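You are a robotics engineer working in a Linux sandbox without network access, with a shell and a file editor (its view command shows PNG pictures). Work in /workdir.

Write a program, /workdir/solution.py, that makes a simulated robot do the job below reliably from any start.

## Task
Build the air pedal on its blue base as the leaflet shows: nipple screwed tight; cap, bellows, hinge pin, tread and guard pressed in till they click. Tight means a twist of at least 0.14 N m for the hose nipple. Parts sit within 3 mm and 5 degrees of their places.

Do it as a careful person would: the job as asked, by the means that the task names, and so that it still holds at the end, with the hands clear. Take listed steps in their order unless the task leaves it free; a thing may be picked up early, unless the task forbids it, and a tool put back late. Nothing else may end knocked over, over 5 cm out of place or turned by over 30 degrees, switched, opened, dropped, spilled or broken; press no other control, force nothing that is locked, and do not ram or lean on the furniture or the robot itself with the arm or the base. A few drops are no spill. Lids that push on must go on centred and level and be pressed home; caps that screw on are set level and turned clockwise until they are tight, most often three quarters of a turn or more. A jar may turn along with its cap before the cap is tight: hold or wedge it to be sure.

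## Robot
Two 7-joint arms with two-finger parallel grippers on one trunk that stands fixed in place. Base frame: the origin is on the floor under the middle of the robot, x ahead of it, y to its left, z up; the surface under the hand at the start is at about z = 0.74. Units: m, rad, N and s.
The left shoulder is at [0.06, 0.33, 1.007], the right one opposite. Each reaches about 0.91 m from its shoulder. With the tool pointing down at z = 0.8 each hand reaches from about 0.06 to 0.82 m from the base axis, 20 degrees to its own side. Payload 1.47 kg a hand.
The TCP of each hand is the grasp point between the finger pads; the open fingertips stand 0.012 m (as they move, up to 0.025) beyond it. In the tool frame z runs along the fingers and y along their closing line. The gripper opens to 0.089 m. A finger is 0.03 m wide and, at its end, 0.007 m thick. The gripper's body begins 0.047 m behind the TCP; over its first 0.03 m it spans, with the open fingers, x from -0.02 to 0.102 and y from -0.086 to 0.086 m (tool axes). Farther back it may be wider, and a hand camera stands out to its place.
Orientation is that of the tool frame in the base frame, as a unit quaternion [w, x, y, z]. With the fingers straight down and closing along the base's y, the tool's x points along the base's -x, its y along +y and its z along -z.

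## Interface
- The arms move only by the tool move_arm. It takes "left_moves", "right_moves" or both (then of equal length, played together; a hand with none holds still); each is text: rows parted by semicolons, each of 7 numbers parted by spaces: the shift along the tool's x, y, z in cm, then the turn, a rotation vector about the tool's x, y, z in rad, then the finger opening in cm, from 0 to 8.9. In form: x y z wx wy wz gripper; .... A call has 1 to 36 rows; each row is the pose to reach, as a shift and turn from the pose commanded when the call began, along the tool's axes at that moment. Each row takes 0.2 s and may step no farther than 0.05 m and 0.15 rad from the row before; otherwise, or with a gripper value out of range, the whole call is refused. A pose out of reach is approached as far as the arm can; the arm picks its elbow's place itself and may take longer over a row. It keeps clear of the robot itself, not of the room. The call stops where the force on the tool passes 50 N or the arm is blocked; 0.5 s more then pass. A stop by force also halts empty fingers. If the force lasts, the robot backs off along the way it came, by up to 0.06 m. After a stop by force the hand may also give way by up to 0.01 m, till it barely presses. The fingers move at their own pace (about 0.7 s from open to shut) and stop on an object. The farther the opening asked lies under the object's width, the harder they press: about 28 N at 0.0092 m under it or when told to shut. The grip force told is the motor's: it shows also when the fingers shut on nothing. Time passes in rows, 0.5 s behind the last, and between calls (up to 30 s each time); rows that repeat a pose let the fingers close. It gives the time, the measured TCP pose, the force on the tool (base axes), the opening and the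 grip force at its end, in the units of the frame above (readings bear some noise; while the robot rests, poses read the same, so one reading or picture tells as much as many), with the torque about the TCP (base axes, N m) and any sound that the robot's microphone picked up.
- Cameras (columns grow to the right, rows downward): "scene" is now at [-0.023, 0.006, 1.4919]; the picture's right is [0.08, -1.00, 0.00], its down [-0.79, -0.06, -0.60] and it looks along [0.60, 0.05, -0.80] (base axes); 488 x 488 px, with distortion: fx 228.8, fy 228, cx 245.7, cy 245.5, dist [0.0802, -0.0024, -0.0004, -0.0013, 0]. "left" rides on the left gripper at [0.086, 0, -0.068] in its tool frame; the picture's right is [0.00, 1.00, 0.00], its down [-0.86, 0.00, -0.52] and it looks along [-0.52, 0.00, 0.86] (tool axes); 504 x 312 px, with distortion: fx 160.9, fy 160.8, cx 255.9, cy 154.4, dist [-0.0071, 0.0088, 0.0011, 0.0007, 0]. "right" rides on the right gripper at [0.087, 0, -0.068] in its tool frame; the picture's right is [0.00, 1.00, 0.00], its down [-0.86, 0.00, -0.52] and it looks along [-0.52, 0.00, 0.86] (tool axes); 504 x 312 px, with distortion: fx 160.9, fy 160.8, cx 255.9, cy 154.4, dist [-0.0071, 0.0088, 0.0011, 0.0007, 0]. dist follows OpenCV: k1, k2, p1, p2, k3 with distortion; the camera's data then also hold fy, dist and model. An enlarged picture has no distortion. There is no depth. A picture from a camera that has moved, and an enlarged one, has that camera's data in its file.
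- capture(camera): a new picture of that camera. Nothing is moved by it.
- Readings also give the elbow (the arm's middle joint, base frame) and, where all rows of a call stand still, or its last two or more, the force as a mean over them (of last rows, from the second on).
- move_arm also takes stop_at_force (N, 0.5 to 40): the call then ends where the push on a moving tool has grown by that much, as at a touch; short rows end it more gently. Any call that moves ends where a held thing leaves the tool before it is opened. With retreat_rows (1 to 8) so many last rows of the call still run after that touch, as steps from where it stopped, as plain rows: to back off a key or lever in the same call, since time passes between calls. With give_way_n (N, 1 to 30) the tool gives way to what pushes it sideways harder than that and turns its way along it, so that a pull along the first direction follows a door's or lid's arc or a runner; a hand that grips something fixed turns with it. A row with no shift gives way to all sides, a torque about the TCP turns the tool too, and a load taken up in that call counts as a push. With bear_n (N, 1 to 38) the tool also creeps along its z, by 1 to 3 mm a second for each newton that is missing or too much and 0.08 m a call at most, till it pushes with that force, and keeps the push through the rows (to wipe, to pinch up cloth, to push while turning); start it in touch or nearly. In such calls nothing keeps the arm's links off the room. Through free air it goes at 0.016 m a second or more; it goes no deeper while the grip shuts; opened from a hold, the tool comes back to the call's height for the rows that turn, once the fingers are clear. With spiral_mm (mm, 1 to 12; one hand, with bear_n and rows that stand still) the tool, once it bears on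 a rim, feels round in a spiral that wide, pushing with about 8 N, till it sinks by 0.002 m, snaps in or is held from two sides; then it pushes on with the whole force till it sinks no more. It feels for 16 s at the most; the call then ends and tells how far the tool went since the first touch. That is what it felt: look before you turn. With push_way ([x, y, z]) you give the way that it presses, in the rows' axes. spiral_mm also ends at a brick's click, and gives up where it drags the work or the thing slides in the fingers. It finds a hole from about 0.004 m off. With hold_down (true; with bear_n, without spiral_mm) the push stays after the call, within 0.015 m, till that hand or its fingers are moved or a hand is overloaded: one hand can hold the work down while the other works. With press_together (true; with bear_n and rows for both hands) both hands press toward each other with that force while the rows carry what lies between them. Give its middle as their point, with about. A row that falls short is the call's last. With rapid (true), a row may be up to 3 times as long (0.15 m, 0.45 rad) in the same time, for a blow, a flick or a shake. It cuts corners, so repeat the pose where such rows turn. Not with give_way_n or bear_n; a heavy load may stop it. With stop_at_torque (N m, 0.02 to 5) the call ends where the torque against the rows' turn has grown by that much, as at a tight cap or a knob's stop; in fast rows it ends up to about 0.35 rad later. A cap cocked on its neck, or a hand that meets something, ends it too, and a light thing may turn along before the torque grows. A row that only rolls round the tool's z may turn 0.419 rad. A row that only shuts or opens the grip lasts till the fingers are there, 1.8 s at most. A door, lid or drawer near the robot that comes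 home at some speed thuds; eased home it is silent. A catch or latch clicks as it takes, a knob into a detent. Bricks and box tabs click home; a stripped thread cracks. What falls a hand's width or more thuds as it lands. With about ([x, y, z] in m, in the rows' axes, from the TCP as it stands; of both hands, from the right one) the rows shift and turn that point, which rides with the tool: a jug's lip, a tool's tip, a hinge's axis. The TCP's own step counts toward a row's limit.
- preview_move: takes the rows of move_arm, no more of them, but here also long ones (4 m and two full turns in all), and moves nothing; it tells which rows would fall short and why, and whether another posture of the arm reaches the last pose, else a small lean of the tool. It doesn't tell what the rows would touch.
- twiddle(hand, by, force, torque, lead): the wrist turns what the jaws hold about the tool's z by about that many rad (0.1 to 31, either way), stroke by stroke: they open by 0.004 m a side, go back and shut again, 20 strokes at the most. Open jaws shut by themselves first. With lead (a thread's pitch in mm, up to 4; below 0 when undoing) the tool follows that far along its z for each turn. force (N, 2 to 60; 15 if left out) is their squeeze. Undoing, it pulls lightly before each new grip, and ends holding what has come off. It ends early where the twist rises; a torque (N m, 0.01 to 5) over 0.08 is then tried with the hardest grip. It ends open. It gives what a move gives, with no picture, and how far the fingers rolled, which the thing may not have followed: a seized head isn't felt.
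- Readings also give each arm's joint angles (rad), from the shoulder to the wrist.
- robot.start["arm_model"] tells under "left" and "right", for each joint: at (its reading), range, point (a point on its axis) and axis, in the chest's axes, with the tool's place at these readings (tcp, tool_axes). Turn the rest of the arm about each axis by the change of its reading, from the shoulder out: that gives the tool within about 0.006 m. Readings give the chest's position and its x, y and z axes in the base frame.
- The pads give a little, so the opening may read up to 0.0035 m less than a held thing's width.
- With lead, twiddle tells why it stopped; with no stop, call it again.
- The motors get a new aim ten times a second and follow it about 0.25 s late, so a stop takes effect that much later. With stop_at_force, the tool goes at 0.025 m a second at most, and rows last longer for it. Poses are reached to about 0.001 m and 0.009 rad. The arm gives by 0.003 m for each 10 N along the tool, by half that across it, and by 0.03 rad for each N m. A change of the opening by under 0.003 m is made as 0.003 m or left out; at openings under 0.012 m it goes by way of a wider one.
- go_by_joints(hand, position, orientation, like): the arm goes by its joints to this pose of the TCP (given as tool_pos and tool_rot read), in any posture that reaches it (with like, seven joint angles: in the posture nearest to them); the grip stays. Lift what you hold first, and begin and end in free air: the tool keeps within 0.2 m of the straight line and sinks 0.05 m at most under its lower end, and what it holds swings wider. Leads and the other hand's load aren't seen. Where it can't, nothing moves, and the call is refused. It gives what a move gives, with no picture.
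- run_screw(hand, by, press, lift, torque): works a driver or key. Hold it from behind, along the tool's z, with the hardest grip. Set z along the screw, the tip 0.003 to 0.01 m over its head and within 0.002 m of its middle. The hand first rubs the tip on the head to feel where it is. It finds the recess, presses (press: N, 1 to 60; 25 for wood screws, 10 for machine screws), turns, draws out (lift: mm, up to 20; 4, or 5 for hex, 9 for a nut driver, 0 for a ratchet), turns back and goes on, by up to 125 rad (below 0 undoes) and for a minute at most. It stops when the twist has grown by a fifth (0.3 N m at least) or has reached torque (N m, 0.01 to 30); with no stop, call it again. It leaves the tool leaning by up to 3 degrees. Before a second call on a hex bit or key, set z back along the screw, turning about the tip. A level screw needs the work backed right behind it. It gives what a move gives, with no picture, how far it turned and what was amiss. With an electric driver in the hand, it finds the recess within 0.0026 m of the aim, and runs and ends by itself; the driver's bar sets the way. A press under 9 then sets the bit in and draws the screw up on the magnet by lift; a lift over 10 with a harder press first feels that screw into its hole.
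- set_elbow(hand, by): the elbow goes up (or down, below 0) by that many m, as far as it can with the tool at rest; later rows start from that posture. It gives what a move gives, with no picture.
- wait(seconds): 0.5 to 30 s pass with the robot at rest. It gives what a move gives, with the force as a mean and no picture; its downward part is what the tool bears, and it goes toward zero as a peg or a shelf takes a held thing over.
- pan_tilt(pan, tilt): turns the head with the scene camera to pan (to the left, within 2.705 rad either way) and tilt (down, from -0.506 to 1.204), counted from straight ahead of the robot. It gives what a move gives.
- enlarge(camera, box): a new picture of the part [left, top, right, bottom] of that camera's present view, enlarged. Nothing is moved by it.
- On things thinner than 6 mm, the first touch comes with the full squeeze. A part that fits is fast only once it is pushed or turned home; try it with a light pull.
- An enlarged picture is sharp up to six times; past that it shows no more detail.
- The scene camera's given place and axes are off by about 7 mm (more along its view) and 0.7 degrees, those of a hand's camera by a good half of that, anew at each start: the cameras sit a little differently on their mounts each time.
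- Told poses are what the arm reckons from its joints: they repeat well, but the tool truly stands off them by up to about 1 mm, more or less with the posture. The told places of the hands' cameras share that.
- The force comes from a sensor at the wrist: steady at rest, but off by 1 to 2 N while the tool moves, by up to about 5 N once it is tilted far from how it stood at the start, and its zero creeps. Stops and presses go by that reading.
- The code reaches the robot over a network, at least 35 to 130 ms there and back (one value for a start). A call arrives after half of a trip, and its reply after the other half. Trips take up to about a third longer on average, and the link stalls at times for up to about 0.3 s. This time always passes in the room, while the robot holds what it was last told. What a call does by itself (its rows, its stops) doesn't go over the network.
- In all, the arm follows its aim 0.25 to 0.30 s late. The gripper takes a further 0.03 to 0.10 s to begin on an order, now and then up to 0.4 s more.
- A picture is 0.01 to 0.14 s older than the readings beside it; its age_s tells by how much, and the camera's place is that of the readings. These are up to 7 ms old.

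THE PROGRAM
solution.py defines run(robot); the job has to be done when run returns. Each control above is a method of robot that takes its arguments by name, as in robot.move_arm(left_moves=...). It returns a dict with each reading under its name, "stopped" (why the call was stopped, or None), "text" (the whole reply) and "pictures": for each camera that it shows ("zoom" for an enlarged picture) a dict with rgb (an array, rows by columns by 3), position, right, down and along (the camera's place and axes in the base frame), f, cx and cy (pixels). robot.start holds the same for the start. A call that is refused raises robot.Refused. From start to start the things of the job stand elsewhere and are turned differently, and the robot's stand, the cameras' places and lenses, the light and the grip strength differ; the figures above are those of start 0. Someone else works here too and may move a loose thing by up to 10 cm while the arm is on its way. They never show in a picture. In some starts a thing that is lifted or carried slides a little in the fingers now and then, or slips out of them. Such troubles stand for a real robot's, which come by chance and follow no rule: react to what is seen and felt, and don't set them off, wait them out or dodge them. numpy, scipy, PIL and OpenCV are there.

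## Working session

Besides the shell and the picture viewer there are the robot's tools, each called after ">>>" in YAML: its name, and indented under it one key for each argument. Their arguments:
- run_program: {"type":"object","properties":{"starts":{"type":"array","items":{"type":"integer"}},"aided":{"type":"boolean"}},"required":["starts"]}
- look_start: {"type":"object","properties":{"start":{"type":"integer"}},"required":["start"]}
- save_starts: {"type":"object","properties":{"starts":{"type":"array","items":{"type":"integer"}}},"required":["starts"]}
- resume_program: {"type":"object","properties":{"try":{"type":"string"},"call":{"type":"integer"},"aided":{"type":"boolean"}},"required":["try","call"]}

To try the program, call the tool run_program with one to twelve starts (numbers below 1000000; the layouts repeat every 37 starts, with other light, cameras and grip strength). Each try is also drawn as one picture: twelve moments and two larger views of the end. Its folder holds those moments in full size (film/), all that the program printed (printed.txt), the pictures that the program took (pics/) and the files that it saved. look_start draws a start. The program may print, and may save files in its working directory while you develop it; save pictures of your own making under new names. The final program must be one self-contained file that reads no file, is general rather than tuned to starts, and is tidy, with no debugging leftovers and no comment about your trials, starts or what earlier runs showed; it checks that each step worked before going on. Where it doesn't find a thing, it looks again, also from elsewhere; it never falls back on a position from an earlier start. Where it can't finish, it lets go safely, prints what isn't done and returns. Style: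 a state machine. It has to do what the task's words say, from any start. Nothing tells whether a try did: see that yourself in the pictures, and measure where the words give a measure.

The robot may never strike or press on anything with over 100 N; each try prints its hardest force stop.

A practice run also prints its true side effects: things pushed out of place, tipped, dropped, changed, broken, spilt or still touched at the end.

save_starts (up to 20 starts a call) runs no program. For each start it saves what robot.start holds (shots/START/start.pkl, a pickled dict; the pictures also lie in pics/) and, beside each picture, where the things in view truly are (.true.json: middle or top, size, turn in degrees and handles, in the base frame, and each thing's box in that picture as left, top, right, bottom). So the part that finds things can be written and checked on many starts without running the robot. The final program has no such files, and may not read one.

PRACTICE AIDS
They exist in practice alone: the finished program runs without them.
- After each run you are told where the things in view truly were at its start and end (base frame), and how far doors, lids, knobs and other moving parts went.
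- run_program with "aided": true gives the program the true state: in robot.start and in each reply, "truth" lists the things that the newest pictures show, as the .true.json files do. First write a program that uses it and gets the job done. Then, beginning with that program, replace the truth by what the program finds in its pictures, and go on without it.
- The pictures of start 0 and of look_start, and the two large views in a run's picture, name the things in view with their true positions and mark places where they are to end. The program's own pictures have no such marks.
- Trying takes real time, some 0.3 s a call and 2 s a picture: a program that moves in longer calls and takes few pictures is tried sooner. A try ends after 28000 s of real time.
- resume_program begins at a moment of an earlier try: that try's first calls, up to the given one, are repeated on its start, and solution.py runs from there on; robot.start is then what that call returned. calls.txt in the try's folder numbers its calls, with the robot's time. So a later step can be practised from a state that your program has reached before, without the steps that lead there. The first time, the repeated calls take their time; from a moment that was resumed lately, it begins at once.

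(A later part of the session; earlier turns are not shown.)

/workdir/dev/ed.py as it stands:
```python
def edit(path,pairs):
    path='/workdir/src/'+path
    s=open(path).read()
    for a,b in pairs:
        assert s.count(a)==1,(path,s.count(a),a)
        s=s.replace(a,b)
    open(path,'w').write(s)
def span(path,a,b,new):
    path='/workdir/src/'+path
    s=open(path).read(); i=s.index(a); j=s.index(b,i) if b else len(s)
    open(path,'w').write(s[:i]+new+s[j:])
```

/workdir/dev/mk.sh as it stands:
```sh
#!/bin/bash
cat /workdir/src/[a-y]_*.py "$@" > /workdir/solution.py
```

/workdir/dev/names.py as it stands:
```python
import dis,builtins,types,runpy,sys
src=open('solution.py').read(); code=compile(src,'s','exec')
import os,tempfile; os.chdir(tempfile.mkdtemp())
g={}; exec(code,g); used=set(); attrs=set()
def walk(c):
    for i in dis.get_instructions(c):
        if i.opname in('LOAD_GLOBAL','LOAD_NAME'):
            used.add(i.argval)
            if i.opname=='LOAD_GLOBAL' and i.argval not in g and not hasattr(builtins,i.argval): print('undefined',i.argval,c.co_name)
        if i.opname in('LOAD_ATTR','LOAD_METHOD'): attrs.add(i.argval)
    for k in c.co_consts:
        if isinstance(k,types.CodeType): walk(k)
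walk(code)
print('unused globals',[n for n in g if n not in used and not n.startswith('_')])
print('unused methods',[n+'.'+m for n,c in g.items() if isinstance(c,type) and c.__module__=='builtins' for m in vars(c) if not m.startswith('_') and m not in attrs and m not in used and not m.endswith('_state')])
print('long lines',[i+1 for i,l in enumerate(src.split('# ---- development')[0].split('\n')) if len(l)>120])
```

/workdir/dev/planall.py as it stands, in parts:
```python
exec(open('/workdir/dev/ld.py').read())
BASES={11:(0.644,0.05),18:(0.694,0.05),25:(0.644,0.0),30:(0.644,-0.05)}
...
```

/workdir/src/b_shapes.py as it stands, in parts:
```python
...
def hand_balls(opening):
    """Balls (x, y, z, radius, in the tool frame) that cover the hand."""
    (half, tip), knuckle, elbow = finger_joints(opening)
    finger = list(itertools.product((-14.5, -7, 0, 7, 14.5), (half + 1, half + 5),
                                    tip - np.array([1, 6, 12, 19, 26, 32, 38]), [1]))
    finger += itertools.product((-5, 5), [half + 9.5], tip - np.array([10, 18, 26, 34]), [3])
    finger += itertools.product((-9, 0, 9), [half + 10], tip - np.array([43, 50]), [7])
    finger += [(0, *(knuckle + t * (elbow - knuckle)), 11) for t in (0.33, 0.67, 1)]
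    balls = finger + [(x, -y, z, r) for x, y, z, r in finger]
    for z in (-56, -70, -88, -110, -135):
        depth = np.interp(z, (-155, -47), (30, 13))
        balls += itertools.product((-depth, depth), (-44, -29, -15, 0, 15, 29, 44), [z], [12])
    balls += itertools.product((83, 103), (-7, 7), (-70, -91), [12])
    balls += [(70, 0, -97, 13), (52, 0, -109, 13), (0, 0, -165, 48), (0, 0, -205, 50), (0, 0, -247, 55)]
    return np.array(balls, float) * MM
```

```bash
cd /workdir; cat src/d_plan.py
```

```text
# ----------------------------------------------------------------------------
# The bench, and how to move over it
# ----------------------------------------------------------------------------

TABLE = 0.74
DOWNWARD = np.diag([-1.0, 1.0, -1.0])
PLAY = 0.018
HOVER = 0.065
LIFT = 0.05
RUN_UP = 0.006
AWKWARD = 4.0
# Ways round an obstacle: so far up, and so far toward the robot.
DETOURS = ((0.02, 0), (0.06, 0), (0.04, 0.06), (0.11, 0), (0.06, 0.14), (0.18, 0))
ROUND = ('nipple', 'cap', 'bellows', 'spring', 'pin')


def on_side(height):
    """A thing lying with its x up and its z along the bench's x."""
    return frame((0, 0, height * MM), rot_z(np.pi) @ rot_y(-np.pi / 2))


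def on_head(height):
    return frame((0, 0, height * MM), rot_x(np.pi))


# The ways in which each thing can rest on a level top.
RESTS = {
    'base': [frame()], 'board': [frame()], 'rest': [frame()], 'leaflet': [frame()], 'tread': [frame()],
    'nipple': [on_side(12.2)], 'cap': [on_side(7.4), frame()],
    'bellows': [frame(), on_side(22)], 'spring': [frame(), on_side(8.3)],
    'treadle': [frame((0, 0, 13 * MM))], 'pin': [on_side(8)], 'guard': [on_side(25), frame()],
}

# A way to pinch a part, in its frame. The hand comes along toward, or slopes from that about the closing
# axis (degrees); its lowest corner sinks so far past the point (mm).
Pinch = collections.namedtuple('Pinch', 'point closing toward width slopes sink')
X, Y, Z = np.eye(3)
LEANS = (0, 14, -14, 28, -28, 42, -42)
PINCHES = {
    'nipple': [Pinch((0, 0, z), Y, -X, 24.4, (0, 45, -25, -34, -46, -52), 10) for z in (9, 12)]
              + [Pinch((0, 0, 17), Y, -X, 24.4, (0, -25, -34), 10), Pinch((0, 0, 7), Y, -X, 24.4, (25,), 10),
                 Pinch((0, 0, 7), Y, -Z, 24.4, (0, 12, 24), 5.5), Pinch((0, 0, 8.5), Z, -X, 35, LEANS, 6)],
    'cap': [Pinch((0, 0, z), Y, -X, 14.8, (0, 25, 45, -25, -36, -44, -52, -60), 5.5) for z in (11, 14, 16)]
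           + [Pinch((0, 0, 13), Y, -Z, 14.8, (0, 14, 28), 8), Pinch((0, 0, 7), Y, Z, 14.8, (0, -33, -46), 8),
              Pinch((0, 0, 2), Y, -X, 14.8, (60,), 5.5), Pinch((0, 0, 9.5), Z, -X, 19, LEANS, 5)],
    'bellows': [Pinch((0, 0, 15), Y, -Z, 44, (0, 14, 28, 42), 9), Pinch((0, 0, 17), Y, -X, 44, (0, -34), 10),
                Pinch((6, 0, 15), Y, -Z, 44, (42, 50), 9), Pinch((4, 0, 14), Y, Z, 44, (-42, -50), 9)],
    'spring': [Pinch((0, 0, 22), Y, -Z, 16.6, (0, 14, 28, 42), 9),
               Pinch((0, 0, 23), Y, -X, 16.6, (0, -25, -33, -46, -52), 6), Pinch((0, 0, 14.8), Z, -X, 29.5, LEANS, 5)],
    'pin': [Pinch((0, 0, z), Y, -X, 16, (0, -12), 5.8) for z in (19, 22)]
           + [Pinch((0, 0, 8), Y, -X, 16, (0, 25, -25, 42, -42), 5.5)],
    'treadle': [Pinch((x, 0, 7), Y, -Z, 58, LEANS, 9) for x in (55, 42, 70)],
    'tread': [Pinch((x, 0, 8), Y, -Z, 48, LEANS + (52, -52), 5) for x in (0, 15, 28)],
    'guard': [Pinch((14, s * 48, 55), Y, -X, 3, (0, 25, 45, -20, -32, -46), 12) for s in SIDES]
             + [Pinch((14, 0, 93.5), Z, -X, 3, LEANS, 12), Pinch((0, 0, 88), X, -Z, 50, LEANS[:5], 10)],
}
KNURL, KNURL_OPEN = Pinch((0, 0, 8), Y, -Z, 24.4, (), 5), 0.036

# How far under a part's width the fingers are told to shut, and how far the soft parts give.
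SQUEEZE = collections.defaultdict(lambda: 0.012, bellows=0.011, spring=0.007)
SOFT = {'bellows': 0.015, 'tread': 0.007}

# The steps of the leaflet. A part goes to its seat (in the base's frame) along way. It is free till it is
# within clear of the seat, goes on by itself to within hang, and is then fastened (mm).
Step = collections.namedtuple('Step', 'kind seat way clear hang fasten')
STEPS = [
    Step('nipple', frame((BOSS[0] * MM, 0, 23 * MM)), -Z, 9, 4, 'screw'),
    Step('cap', frame((BOSS[0] * MM, 0, 35 * MM)), -Z, 14, 1.3, 'press'),
    Step('bellows', frame((STUD[0] * MM, 0, 11 * MM)), -Z, 9, 1.3, 'press'),
    Step('spring', frame((POST[0] * MM, POST[1] * MM, 11 * MM)), -Z, 16, 0, None),
    Step('spring', frame((POST[0] * MM, -POST[1] * MM, 11 * MM)), -Z, 16, 0, None),
    Step('treadle', frame((HINGE[0] * MM, 0, HINGE[1] * MM)), -Z, 28, 0, None),
    Step('pin', frame((HINGE[0] * MM, -38 * MM, HINGE[1] * MM), rot_z(-np.pi / 2)) @ on_side(0), Y, 78.4, 1.3, 'press'),
    Step('tread', frame(((HINGE[0] + np.mean(PEG_HOLES)) * MM, 0, 40.7 * MM)), -Z, 3, 1.3, 'press'),
    Step('guard', frame((SLOT[0] * MM, 0, 11 * MM)), -Z, 14, 1.3, 'press'),
]
SEAT_OF = {step.kind: step.seat for step in STEPS}


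def twins(kind):
    """The poses of a part, in its own frame, in which it looks and works the same."""
    count = 16 if kind in ROUND else 2 if kind in ('tread', 'guard') else 1
    turns = [frame(R=rot_z(2 * np.pi * k / count)) for k in range(count)]
    if kind == 'spring':
        turns += [on_head(29.5) @ T for T in turns]
    return np.array(turns)


def like(kind, pose, model):
    """Of the poses in which a part looks the same as at pose, the one that is turned least from the model."""
    alike = pose @ twins(kind)
    pose = alike[np.einsum('nij,ij->n', alike[:, :3, :3], model[:3, :3]).argmax()]
    if kind in ROUND:
        return frame(pose[:3, 3], rot(swing(model[:3, 2], pose[:3, 2])) @ model[:3, :3])
    return pose


def squared(kind, pose):
    """The pose of a part; a round one that does not stand is rolled about its axis till its y is level."""
    return pose @ frame(R=rot_z(heading(pose[2]))) if kind in ROUND and abs(pose[2, 2]) < 0.99 else pose


def pinch_pose(pinch, slope, side):
    """The tool's pose in the frame of a part that it pinches."""
    y, z = side * pinch.closing, rot(slope * pinch.closing) @ pinch.toward
    R = np.stack([np.cross(y, z), y, z], 1)
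    lean = abs(slope)
    across = (14.5 - pinch.sink * np.sin(lean)) * min(1, lean / rad(25))
    depth = (pinch.sink - (14.5 - across) * np.sin(lean)) / np.cos(lean)
    on_pad = np.array([across * np.sign(R[:, 0] @ pinch.toward), 0, tip_length(pinch.width * MM) / MM - depth])
    return frame((pinch.point - R @ on_pad) * MM, R)


@functools.lru_cache(None)
def holds(kind):
    """All ways to hold a part: poses of the tool in its frame, the widths, and how poor each is."""
    found = []
    for rank, pinch in enumerate(PINCHES[kind]):
        balls = hand_balls(pinch.width * MM + PLAY)
        for slope, side in itertools.product(rad(pinch.slopes), SIDES):
            pose = pinch_pose(pinch, slope, side)
            if (SHAPES[kind].gap(carry(pose, balls[:, :3])) > balls[:, 3] + 0.002).all():
                fault = 0.04 * rank + 0.5 * abs(slope) + 0.5 * (kind in ROUND) * pinch.closing[2]
                found.append((pose, pinch.width * MM, fault))
    return [np.array(column) for column in zip(*found)]


class Thing:
    """fitted: it sits on the base. glimpse: how it showed in the wide picture in which it was found."""

    def __init__(self, kind, pose):
        self.kind, self.shape, self.pose = kind, SHAPES[kind], pose
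        self.fitted = False
        self.glimpse = None

    @property
    def corners(self):
        return carry(self.pose, self.shape.corners)

    @property
    def middle(self):
        return carry(self.pose, self.shape.middle)


def place_balls(poses, balls):
    centres = balls[:, :3] @ poses[:, :3, :3].transpose(0, 2, 1) + poses[:, None, :3, 3]
    return np.concatenate([centres, np.broadcast_to(balls[:, 3:], centres.shape[:2] + (1,))], 2)


def backed(poses, distance):
    """Tool poses drawn back along their fingers."""
    return poses @ frame((0, 0, -distance))


def spread_for(width):
    return min(width + PLAY, WIDEST)


# tool is where the hand takes the part, and hold that pose in the part's frame.
Plan = collections.namedtuple('Plan', 'cost arm width tool hold stopover')
Shove = collections.namedtuple('Shove', 'cost frees arm pose slide')


def cheapest(choices):
    return min(choices, key=lambda choice: choice.cost, default=None)


class Bench:
    """What stands where, and how much room that leaves for a hand. shunned: tool poses that did not work."""

    def __init__(self):
        self.things = []
        self.base = None
        self.surroundings = []
        self.sides = (-0.45, 0.45)
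        self.shunned = []

    def fence(self, base):
        """Keeps the hands off the other jobs at the two sides of the base."""
        motor = block((50, 400), (-800, -545), (0, 200))
        cord = prism(np.vstack([arc((190, -425), 85, 0, 180, 9), [(120, -570), (275, -570)]]), 0, 13)
        plug = block((232, 288), (-490, -385), (0, 26))
        side_job = block((20, 120), (430, 900), (0, 220))
        side_parts = block((-300, 120), (440, 900), (0, 35))
        self.surroundings = [(Shape([solid]), frame(base.pose[:3, 3]))
                             for solid in (motor, cord, plug, side_job, side_parts)]
        self.sides = base.pose[1, 3] + np.array([-0.47, 0.385])

    def move_base(self, pose):
        for thing in self.things:
            if thing.fitted:
                thing.pose = pose @ np.linalg.solve(self.base.pose, thing.pose)
        self.base.pose = pose

    def within(self, places):
        x, y = places[..., 0], places[..., 1]
        return (x > 0.29) & (x < 1.0) & (y > self.sides[0]) & (y < self.sides[1])

    def besides(self, *things):
        return [thing for thing in self.things if thing not in things]

    def all(self, *kinds):
        return [thing for thing in self.things if thing.kind in kinds]

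    def forget(self, *things):
        self.things = self.besides(*things)

    def obstacles(self, without=()):
        return self.surroundings + [(t.shape, t.pose) for t in self.things if t not in without]

    def gaps(self, balls, without=(), enough=0.01):
        """For each set of balls, its clearance from the table and from every obstacle."""
        flat = balls.reshape(-1, 4)
        lows, highs = (np.ascontiguousarray(flat.T[:3] + s * (flat[:, 3] + enough)) for s in (-1, 1))
        gaps = [(balls[..., 2] - balls[..., 3]).min(1) - TABLE]
        for shape, pose in self.obstacles(without):
            corners = carry(pose, shape.corners)
            near = np.nonzero(((lows < corners.max(0)[:, None]) & (highs > corners.min(0)[:, None])).all(0))[0]
            gap = np.full(len(flat), enough)
            if len(near):
                radii = flat[near, 3]
                gap[near] = shape.gap(carry(inv(pose), flat[near, :3]), radii + enough) - radii
            gaps.append(gap.reshape(balls.shape[:2]).min(1))
        return np.stack(gaps, 1)

    def crowding(self, poses, opening, without=(), least=0.0012):
        """How tight it is for a hand at each pose: 0 if free, infinite if it would touch."""
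        gaps = self.gaps(place_balls(poses, hand_balls(opening)), without)
        cost = np.sum(np.maximum(0, 1 - gaps / np.r_[0.004, [0.010] * (gaps.shape[1] - 1)]) ** 2, 1)
        return np.where(gaps.min(1) > least, cost, np.inf)

    def effort(self, arm, poses):
        """The strain of an arm at each pose, infinite if it cannot be there."""
        postures, strain = arm.chain.inverse(poses)
        free = self.gaps(arm.chain.link_balls(postures)).min(1) > 0.005
        off_trunk = backed(poses, 0.25)[:, 0, 3] > 0.22
        return np.where(free & off_trunk, strain, np.inf)

    def distaste(self, poses):
        """The added cost of tool poses that are like shunned ones."""
        return sum(1.5 * ((np.linalg.norm(poses[:, :3, 3] - pose[:3, 3], axis=1) < 0.012)
                          & (np.einsum('nij,ij->n', poses[:, :3, :3], pose[:3, :3]) > 2.92)) for pose in self.shunned)

    def access(self, arm, thing, poses, widths, rise, least=0.0012):
        """The cost of taking or leaving a thing with the tool at each pose; it comes or goes by rise."""
        cost = np.where(poses[:, 2, 2] < -0.3, 0.0, np.inf)
        if thing.kind in ROUND:
            cost[np.abs(poses[:, 2, 1]) > 0.3] = np.inf
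        if abs(unit(rise)[2]) < 0.5:
            # Hand and camera stay behind a part that goes in sideways: the other hand stands ahead of it.
            cost[(poses[:, :3, 0] @ unit(rise) < 0) | (poses[:, :3, 2] @ unit(rise) > 0.1)] = np.inf
        cost += self.distaste(poses)
        lifted = shifted(poses, rise)
        for width in np.unique(widths):
            wide = spread_for(width)
            for where, opening, without in (
                    (poses, width, [thing]), (poses, wide, [arm.load]), (lifted, width, [thing]),
                    (backed(poses, 0.025), wide, [thing]), (shifted(poses, rise / 2), width, [thing]),
                    (backed(poses, HOVER), wide, [thing])):
                todo = np.nonzero((widths == width) & np.isfinite(cost))[0]
                if len(todo):
                    cost[todo] += 0.4 * self.crowding(where[todo], opening, without, least)
        for where in (poses, lifted, backed(poses, HOVER)):
            todo = np.nonzero(np.isfinite(cost))[0]
            if len(todo):
                cost[todo] += 0.4 * self.effort(arm, where[todo])
        return cost

    def costs(self, arm, thing, places, which, rise=LIFT * UP):
        """For a thing at each of the places and each chosen hold: the least cost, that tool pose, that hold."""
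        poses, widths, _ = holds(thing.kind)
        alike = twins(thing.kind)[None]
        grips = np.broadcast_to(alike @ poses[which, None], (len(places), len(which)) + alike.shape[1:])
        tools = places[:, None, None] @ grips
        widths = np.broadcast_to(widths[which][None, :, None], tools.shape[:3])
        cost = self.access(arm, thing, tools.reshape(-1, 4, 4), widths.ravel(), rise).reshape(tools.shape[:3])
        best = cost.argmin(2)[..., None, None, None]
        return cost.min(2), np.take_along_axis(tools, best, 2)[:, :, 0], np.take_along_axis(grips, best, 2)[:, :, 0]

    def options(self, arms, thing, place, rise=LIFT * UP):
        """For each arm: the cost of every hold of a thing at a place, the tool poses and the holds."""
        faults = holds(thing.kind)[2]
        found = {}
        for arm in arms:
            cost, tools, grips = self.costs(arm, thing, place[None], np.arange(len(faults)), rise)
            found[arm] = cost[0] + faults / 2, tools[0], grips[0]
        return found

    def free_places(self, thing):
        """Poses in which a thing could be put down in the open, handy for the arms."""
        spots = np.array([(x, y, TABLE) for x in np.arange(0.42, 0.66, 0.03) for y in np.arange(-0.42, 0.43, 0.03)])
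        obstacles = self.obstacles([thing])
        room = np.min([shape.gap(carry(inv(pose), spots + 0.005 * UP)) for shape, pose in obstacles], axis=0)
        room -= thing.shape.radius
        chosen = []
        for side in SIDES:
            merit = np.minimum(room, 0.07) - 0.12 * np.linalg.norm(spots[:, :2] - (0.5, side * 0.22), axis=1)
            best = np.where((room > 0.01) & (spots[:, 1] * side > 0), merit, -np.inf)
            chosen += [spots[best.argmax()]] * bool(np.isfinite(best.max()))
        places = []
        for spot, rest in itertools.product(chosen, RESTS[thing.kind]):
            centred = shifted(rest, -carry(rest, thing.shape.middle) * [1, 1, 0])
            count = 1 if thing.kind in ROUND and abs(rest[2, 2]) > 0.5 else 12
            places += [frame(spot, rot_z(2 * np.pi * k / count)) @ centred for k in range(count)]
        return np.array(places).reshape(-1, 4, 4)

    def plan(self, arms, thing, seat, rise, placing):
        """How to take a thing so that one of the placing arms can bring it to its seat; at worst at infinite cost.

        If no good hold serves both ends, the plan leads to a place where it can be taken anew, once or twice."""
        leave = {arm: option[0] for arm, option in self.options(placing, thing, seat, rise).items()}
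        take, plans, widths = self.options(arms, thing, thing.pose), [], holds(thing.kind)[1]
        for arm in placing:
            cost, tools, grips = take[arm]
            k = (cost + leave[arm]).argmin()
            plans.append(Plan(cost[k] + leave[arm][k], arm, widths[k], tools[k], grips[k], None))
        if cheapest(plans).cost > 1.6:
            places, onward = self.handy_places(thing, leave)
            plans += self.stopovers(thing, take, places, onward)
            if cheapest(plans).cost > AWKWARD and len(places):
                there = {arm: self.costs(arm, thing, places, np.arange(len(widths)))[0] for arm in arms}
                leave = {arm: (cost / 2 + onward[:, None]).min(0) for arm, cost in there.items()}
                plans += self.stopovers(thing, take, *self.handy_places(thing, leave, 1.5))
        return cheapest(plans)

    def handy_places(self, thing, leave, slack=1.0):
        """Free places from which a thing can go on, and the cost of that. leave: what each hold costs later."""
        places = self.free_places(thing)
        onward = np.full(len(places), np.inf)
        for arm, cost in leave.items():
            which = [k for k in np.argsort(cost)[:32] if np.isfinite(cost[k])]
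            if which and len(places):
                onward = np.minimum(onward, (self.costs(arm, thing, places, which)[0] + cost[which]).min(1))
        good = onward < min(onward.min(initial=np.inf) + slack, 1e3)
        return places[good], onward[good]

    def stopovers(self, thing, take, places, onward):
        """For each arm, the best plan to bring a thing to one of the places."""
        widths = holds(thing.kind)[1]
        for arm, (cost, tools, grips) in take.items() if len(places) else ():
            which = [k for k in np.argsort(cost)[:max(16, 100 // len(places))] if np.isfinite(cost[k])]
            if which:
                total = 0.5 * (self.costs(arm, thing, places, which)[0] + cost[which]) + onward[:, None] + 0.8
                i, j = np.unravel_index(total.argmin(), total.shape)
                yield Plan(total[i, j], arm, widths[which[j]], tools[which[j]], grips[which[j]], places[i])

    def allows(self, arm, thing, tool, plan):
        """Whether a plan still works with the tool at a slightly different pose."""
        return np.isfinite(self.access(arm, thing, tool[None], np.array([plan.width]), LIFT * UP, 0.0)[0])

    def drop_off(self, arm, places, rise):
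        """Of the places for the thing that an arm holds, the one that suits its hold best; None if none does."""
        thing = arm.load
        places = (np.array(places)[:, None] @ twins(thing.kind)).reshape(-1, 4, 4)
        widths = np.full(len(places), max(arm.opening, 0.003))
        cost = self.access(arm, thing, places @ arm.hold, widths, rise, least=-0.0005)
        return places[cost.argmin()] if np.isfinite(cost.min()) else None

    def slides(self, thing):
        """The ways (m) by which a thing can slide along the table without running into another."""
        rim, found = np.insert(carry(thing.pose, thing.shape.rim), 3, 0.0, axis=1), []
        lengths = np.arange(0, 0.101, 0.0125)
        for yaw in rad(np.arange(0, 360, 30)):
            way = rot_z(yaw) @ X
            gaps = self.gaps(rim + lengths[:, None, None] * np.r_[way, 0], [thing])[:, 1:]
            free = (gaps > np.minimum(gaps[0] - 0.001, 0.003)).all(1)
            free &= self.within(thing.middle + lengths[:, None] * way)
            found += [length * way for length in lengths[np.cumprod(free) > 0][2::2]]
        return found

    def pushing(self, arm, thing, slide):
        """The cost and the first pose of the best way for the tips of shut fingers to slide a thing, low down."""
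        way, balls, rim = unit(slide), hand_balls(0.0), carry(thing.pose, thing.shape.rim)
        balls = balls[balls[:, 2] > tip_length(0.0) - 0.04]
        outward = unit(np.cross(thing.middle - arm.chain.points[0], UP))
        low, tall, rear = rim[:, 2].min(), np.ptp(rim[:, 2]), ((thing.middle - rim) @ way).max()
        heights = (0.003, min(0.012, 0.7 * tall))
        poses, cost = [], []
        for lean, yaw, height in itertools.product((0, 15, 30, 42), range(0, 360, 45), heights):
            R = rot(rad(lean) * outward) @ rot_z(heading(way) + rad(yaw)) @ DOWNWARD
            centres = balls[:, :3] @ R.T
            bottom = (centres[:, 2] - balls[:, 3]).min()
            reaching = centres[:, 2] - balls[:, 3] - bottom < tall - height
            front = centres[reaching] @ way + balls[reaching, 3]
            nose = centres[reaching][front > front.max() - 0.002].mean(0)
            place = thing.middle - nose - way * (rear + RUN_UP + front.max() - nose @ way)
            poses.append(frame((*place[:2], low + height - bottom), R))
            cost.append(2 * (1 + R[2, 2]) + 0.6 * (height != heights[0]))
        poses, cost = np.array(poses), np.array(cost)
        cost += self.distaste(poses) + self.crowding(shifted(poses, 0.03 * UP), 0.0)
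        for share in (0, 0.5, 1):
            cost += 0.4 * self.crowding(shifted(poses, share * (slide + RUN_UP * way)), 0.0, [thing])
        for shift in (0 * UP, LIFT * UP, slide):
            cost += 0.4 * self.effort(arm, shifted(poses, shift))
        return cost.min(), poses[cost.argmin()]

    def shoves(self, arms, thing, wanted):
        """The ways to slide a thing so as to get at the wanted one: cost, whether it frees that, arm, pose, slide."""
        start = thing.pose
        for slide in self.slides(thing):
            pushes = [(*self.pushing(arm, thing, slide), arm) for arm in arms]
            cost, pose, arm = min(pushes, key=lambda push: push[0])
            if np.isfinite(cost):
                thing.pose = shifted(start, slide)
                take = min(costs.min() for costs, _, _ in self.options(arms, wanted, wanted.pose).values())
                far = min(np.linalg.norm(wanted.middle - other.chain.points[0]) for other in arms)
                thing.pose = start
                total = min(take, 3) + 0.3 * cost + 12 * far + 8 * np.linalg.norm(slide)
                yield Shove(total, take < 3, arm, pose, slide)

    def shove(self, arms, thing):
        """The best way to slide a thing, or else a loose part next to it, so that it can be taken; or None."""
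        found = list(self.shoves(arms, thing, thing))
        for other in self.all(*SEAT_OF):
            near = other.shape.gap(carry(inv(other.pose), thing.corners)).min() < 0.04
            if near and other is not thing and not other.fitted and not any(shove.frees for shove in found):
                found += [shove for shove in self.shoves(arms, other, thing) if shove.frees]
        return cheapest(found)

    def tips_at(self, arms, thing, point, way, opening):
        """The arm and the pose that best bring the fingertips to a point on a thing, to push it along way."""
        if abs(way[2]) > 0.5:
            yaws, leans = rad(np.arange(0, 360, 20)), rad([0, 15, -15, 30, -30, 42, -42])
            turns = [rot_z(yaw) @ rot_y(lean) @ DOWNWARD for yaw in yaws for lean in leans]
        else:
            turns = [rot(lean * np.cross(way, UP)) @ rot_z(heading(way)) @ DOWNWARD
                     for lean in rad([20, 12, 30])]
        edges = [(14.5 * MM * np.sign(np.round(R[:, 0] @ way, 3)), 0, tip_length(opening)) for R in turns]
        poses = np.array([frame(point - R @ edge, R) for R, edge in zip(turns, edges)])
        cost = 3 * (1 + poses[:, 2, 2]) + self.crowding(poses, opening, [thing])
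        cost += self.crowding(shifted(poses, 0.03 * UP - 0.012 * way), opening)
        found = []
        for rank, arm in enumerate(arms):
            total = cost + 0.3 * rank + 0.5 * sum(self.effort(arm, shifted(poses, dz * UP)) for dz in (-0.005, 0.042))
            found.append((total.min(), rank, arm, poses[total.argmin()]))
        if not np.isfinite(min(found)[0]):
            raise Setback('no fingertip can get to the ' + thing.kind)
        return min(found)[2:]

    def stroke(self, arms, thing, seat):
        """The arm, the first pose and the angle of the clockwise stroke that best turns a part on its seat."""
        yaws, found = rad(np.arange(180, -180, -10)), []
        for (rank, arm), slope in itertools.product(enumerate(arms), (0, 12, -12, 24, -24, 36, -36, 46, -46)):
            hold = pinch_pose(KNURL, rad(slope), 1)
            poses = np.array([seat @ frame(R=rot_z(yaw)) @ hold for yaw in yaws])
            postures = arm.chain.inverse(poses)[0]
            cost = self.effort(arm, poses) + self.effort(arm, backed(poses, 0.05))
            cost += self.crowding(poses, KNURL_OPEN, [thing, self.base])
            cost[~np.isfinite(self.crowding(poses, KNURL_OPEN, [thing]))] = np.inf
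            cost[np.abs(postures - np.roll(postures, 1, 0)).max(1) > 0.6] = np.inf
            for first, count in itertools.product(range(36), range(6, 17)):
                run = np.arange(first, first + count) % 36
                found.append((cost[run].mean() / 2 + cost[run].max() / 4 + 16 / count + abs(slope) / 60 + 0.2 * rank,
                              len(found), arm, poses[first], rad(10) * (count - 1)))
        if not np.isfinite(min(found)[0]):
            raise Setback('no hand can turn the ' + thing.kind)
        return min(found)[2:]

    def outlook(self, arm, target, yaws, distance=0.22):
        """A pose from which a hand's camera sees a point past the fingers, turned by one of the yaws."""
        outward = unit(np.cross(target - arm.chain.points[0], UP))
        sight = np.array([0.087 - 0.25 * distance, 0, 0.97 * distance - 0.068])
        turns = [(lean, rot(rad(lean) * outward) @ rot_z(yaw) @ DOWNWARD) for lean in (0, 15, 30) for yaw in yaws]
        poses = np.array([frame(target - R @ sight, R) for _, R in turns])
        cost = self.effort(arm, poses) + self.crowding(poses, WIDEST) + [lean / 100 for lean, _ in turns]
        if not np.isfinite(cost.min()):
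            raise Setback('the %s hand cannot look there' % arm.side)
        return poses[cost.argmin()]

    def bulk(self, arm, poses):
        """Balls that cover a hand and its load at each pose."""
        balls = hand_balls(arm.opening)
        if arm.load:
            balls = np.vstack([balls, np.insert(carry(inv(arm.hold), arm.load.shape.rim), 3, 0.001, axis=1)])
        return place_balls(poses, balls)

    def stand_off(self, arm, room=0.012):
        """Takes a hand that is close to something into free air, the way that has most room."""
        def gaps(poses):
            return np.minimum(self.gaps(self.bulk(arm, poses), [arm.load], room + 0.02).min(1), room)
        for _ in range(3):
            if gaps(arm.pose[None])[0] >= room:
                return
            merits, ways = [], [UP, -arm.pose[:3, 2], unit(UP + arm.homeward(arm.pose[:3, 3]))]
            for way in ways:
                poses = np.array([shifted(arm.pose, way * distance) for distance in (0.008, 0.016, 0.028, 0.04)])
                merits.append(gaps(poses).sum() + np.isfinite(arm.chain.inverse(poses[-1:], arm.joints)[1][0]))
            arm.line(shifted(arm.aim, 0.04 * ways[np.argmax(merits)]), pace=0.01)

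    def route(self, arm, start, end, splits=3):
        """Postures through which an arm gets from start to end with room to spare."""
        path = np.linspace(start, end, 25)
        poses = arm.chain.forward(path)[0]
        balls = np.concatenate([self.bulk(arm, poses), arm.chain.link_balls(path)], 1)
        gaps = self.gaps(balls, [arm.load], 0.03).min(1)
        places = poses[:, :3, 3]
        tight = gaps.min() < min(0.02, 0.8 * gaps[0], 0.8 * gaps[-1])
        sags = places[:, 2].min() < min(places[0, 2], places[-1, 2]) - 0.035
        strays = np.linalg.norm(places - np.linspace(places[0], places[-1], 25), axis=1).max() > 0.17
        if not (tight or sags or strays or np.abs(end - start).max() > 2.8):
            return [end]
        k = int(np.clip(gaps.argmin(), 3, 21)) if tight else 12
        middle = np.linspace(places[0], places[-1], 25)[k]
        for rise, retreat in DETOURS if splits else ():
            place = (places[k] + middle) / 2 + retreat * arm.homeward(middle)
            place[2] = max(places[k, 2], middle[2]) + rise
            via, strain = arm.chain.inverse(frame(place, poses[k, :3, :3])[None], path[k])
            if np.isfinite(strain[0]):
                legs = [self.route(arm, a, b, splits - 1) for a, b in ((start, via[0]), (via[0], end))]
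                if all(legs):
                    return legs[0] + legs[1]
        return []

    def travel(self, arm, goal):
        """Takes a hand through free air to a pose."""
        postures, strain = arm.chain.inverse(goal[None])
        for room in (0.012, 0.06) if np.isfinite(strain[0]) else ():
            self.stand_off(arm, room)
            stages = self.route(arm, arm.joints, postures[0])
            if stages:
                break
        else:
            raise Setback('the %s arm has no free way' % arm.side)
        for k, posture in enumerate(stages, 1):
            if not arm.swing_to(goal if k == len(stages) else arm.chain.forward(posture[None])[0][0], posture):
                raise Setback('the %s arm was stopped: %s' % (arm.side, arm.stopped))

    def park(self, arm):
        side = 1 if arm.side == 'left' else -1
        goal = frame((0.33, side * 0.47, 0.98), rot_z(side * np.pi / 2) @ DOWNWARD)
        if apart(arm.pose, goal)[0] > 0.02:
            self.travel(arm, goal)
```

```bash
cd /workdir; export OMP_NUM_THREADS=1 OPENBLAS_NUM_THREADS=1
mkdir -p /tmp/oldsrc; cp src/*.py /tmp/oldsrc/
sed 's#/workdir/src/#/tmp/oldsrc/#' dev/ld.py > /tmp/ld_old.py; sed 's#/workdir/dev/ld.py#/tmp/ld_old.py#' dev/planall.py > /tmp/planall_old.py
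python3 - <<'EOF'
import sys; sys.path.insert(0,'dev')
from ed import *
edit('b_shapes.py',[('''    balls += itertools.product((83, 103), (-7, 7), (-70, -91), [12])
''','''    balls += itertools.product([-46], (-8, 8), (-86, -97, -108), [10])
    balls += itertools.product((83, 103), (-7, 7), (-70, -91), [12])
'''),('''that cover the hand."""''','''that cover the hand: fingers, body, lamp, camera, wrist."""''')])
edit('b_shapes.py',[('fingers, body, lamp, camera, wrist','fingers, body, fittings and wrist')])
EOF
timeout 570 python3 /tmp/planall_old.py $(seq 0 36) > /tmp/plan_before.txt &
timeout 570 python3 dev/planall.py $(seq 0 36) > /tmp/plan_after.txt; wait
python3 - <<'EOF'
a=open('/tmp/plan_before.txt').read().splitlines(); b=open('/tmp/plan_after.txt').read().splitlines()
print(len(a),len(b))
for x,y in zip(a,b):
    s=x.split()[0]; x=x.split(' ',2)[2].split('|'); y=y.split(' ',2)[2].split('|')
    d=[f'{p} -> {q}' for p,q in zip(x,y) if p!=q]
    if d: print(s,' ; '.join(d))
EOF
```

```text
37 37
6 cap l1.1 p30 -> cap l1.6 p30
9 gua r1.0 -> gua r1.1
12 nip linf SHOVE(r [ 13. -22.] tilt  15 yaw -104 cam^ 8s) r1.1 sl130/24 -> nip linf SHOVE(r [ 13. -22.] tilt  15 yaw -104 cam^ 9s) r1.1 sl130/24
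17 cap l1.2 -> cap l1.7
34 cap r1.7 l1.0 p15 -> cap r1.8 l1.0 p15
```

```bash
cd /workdir; python3 dev/names.py; bash dev/mk.sh dev/z_debug.py
```

```text
unused globals ['run']
unused methods []
long lines []
```

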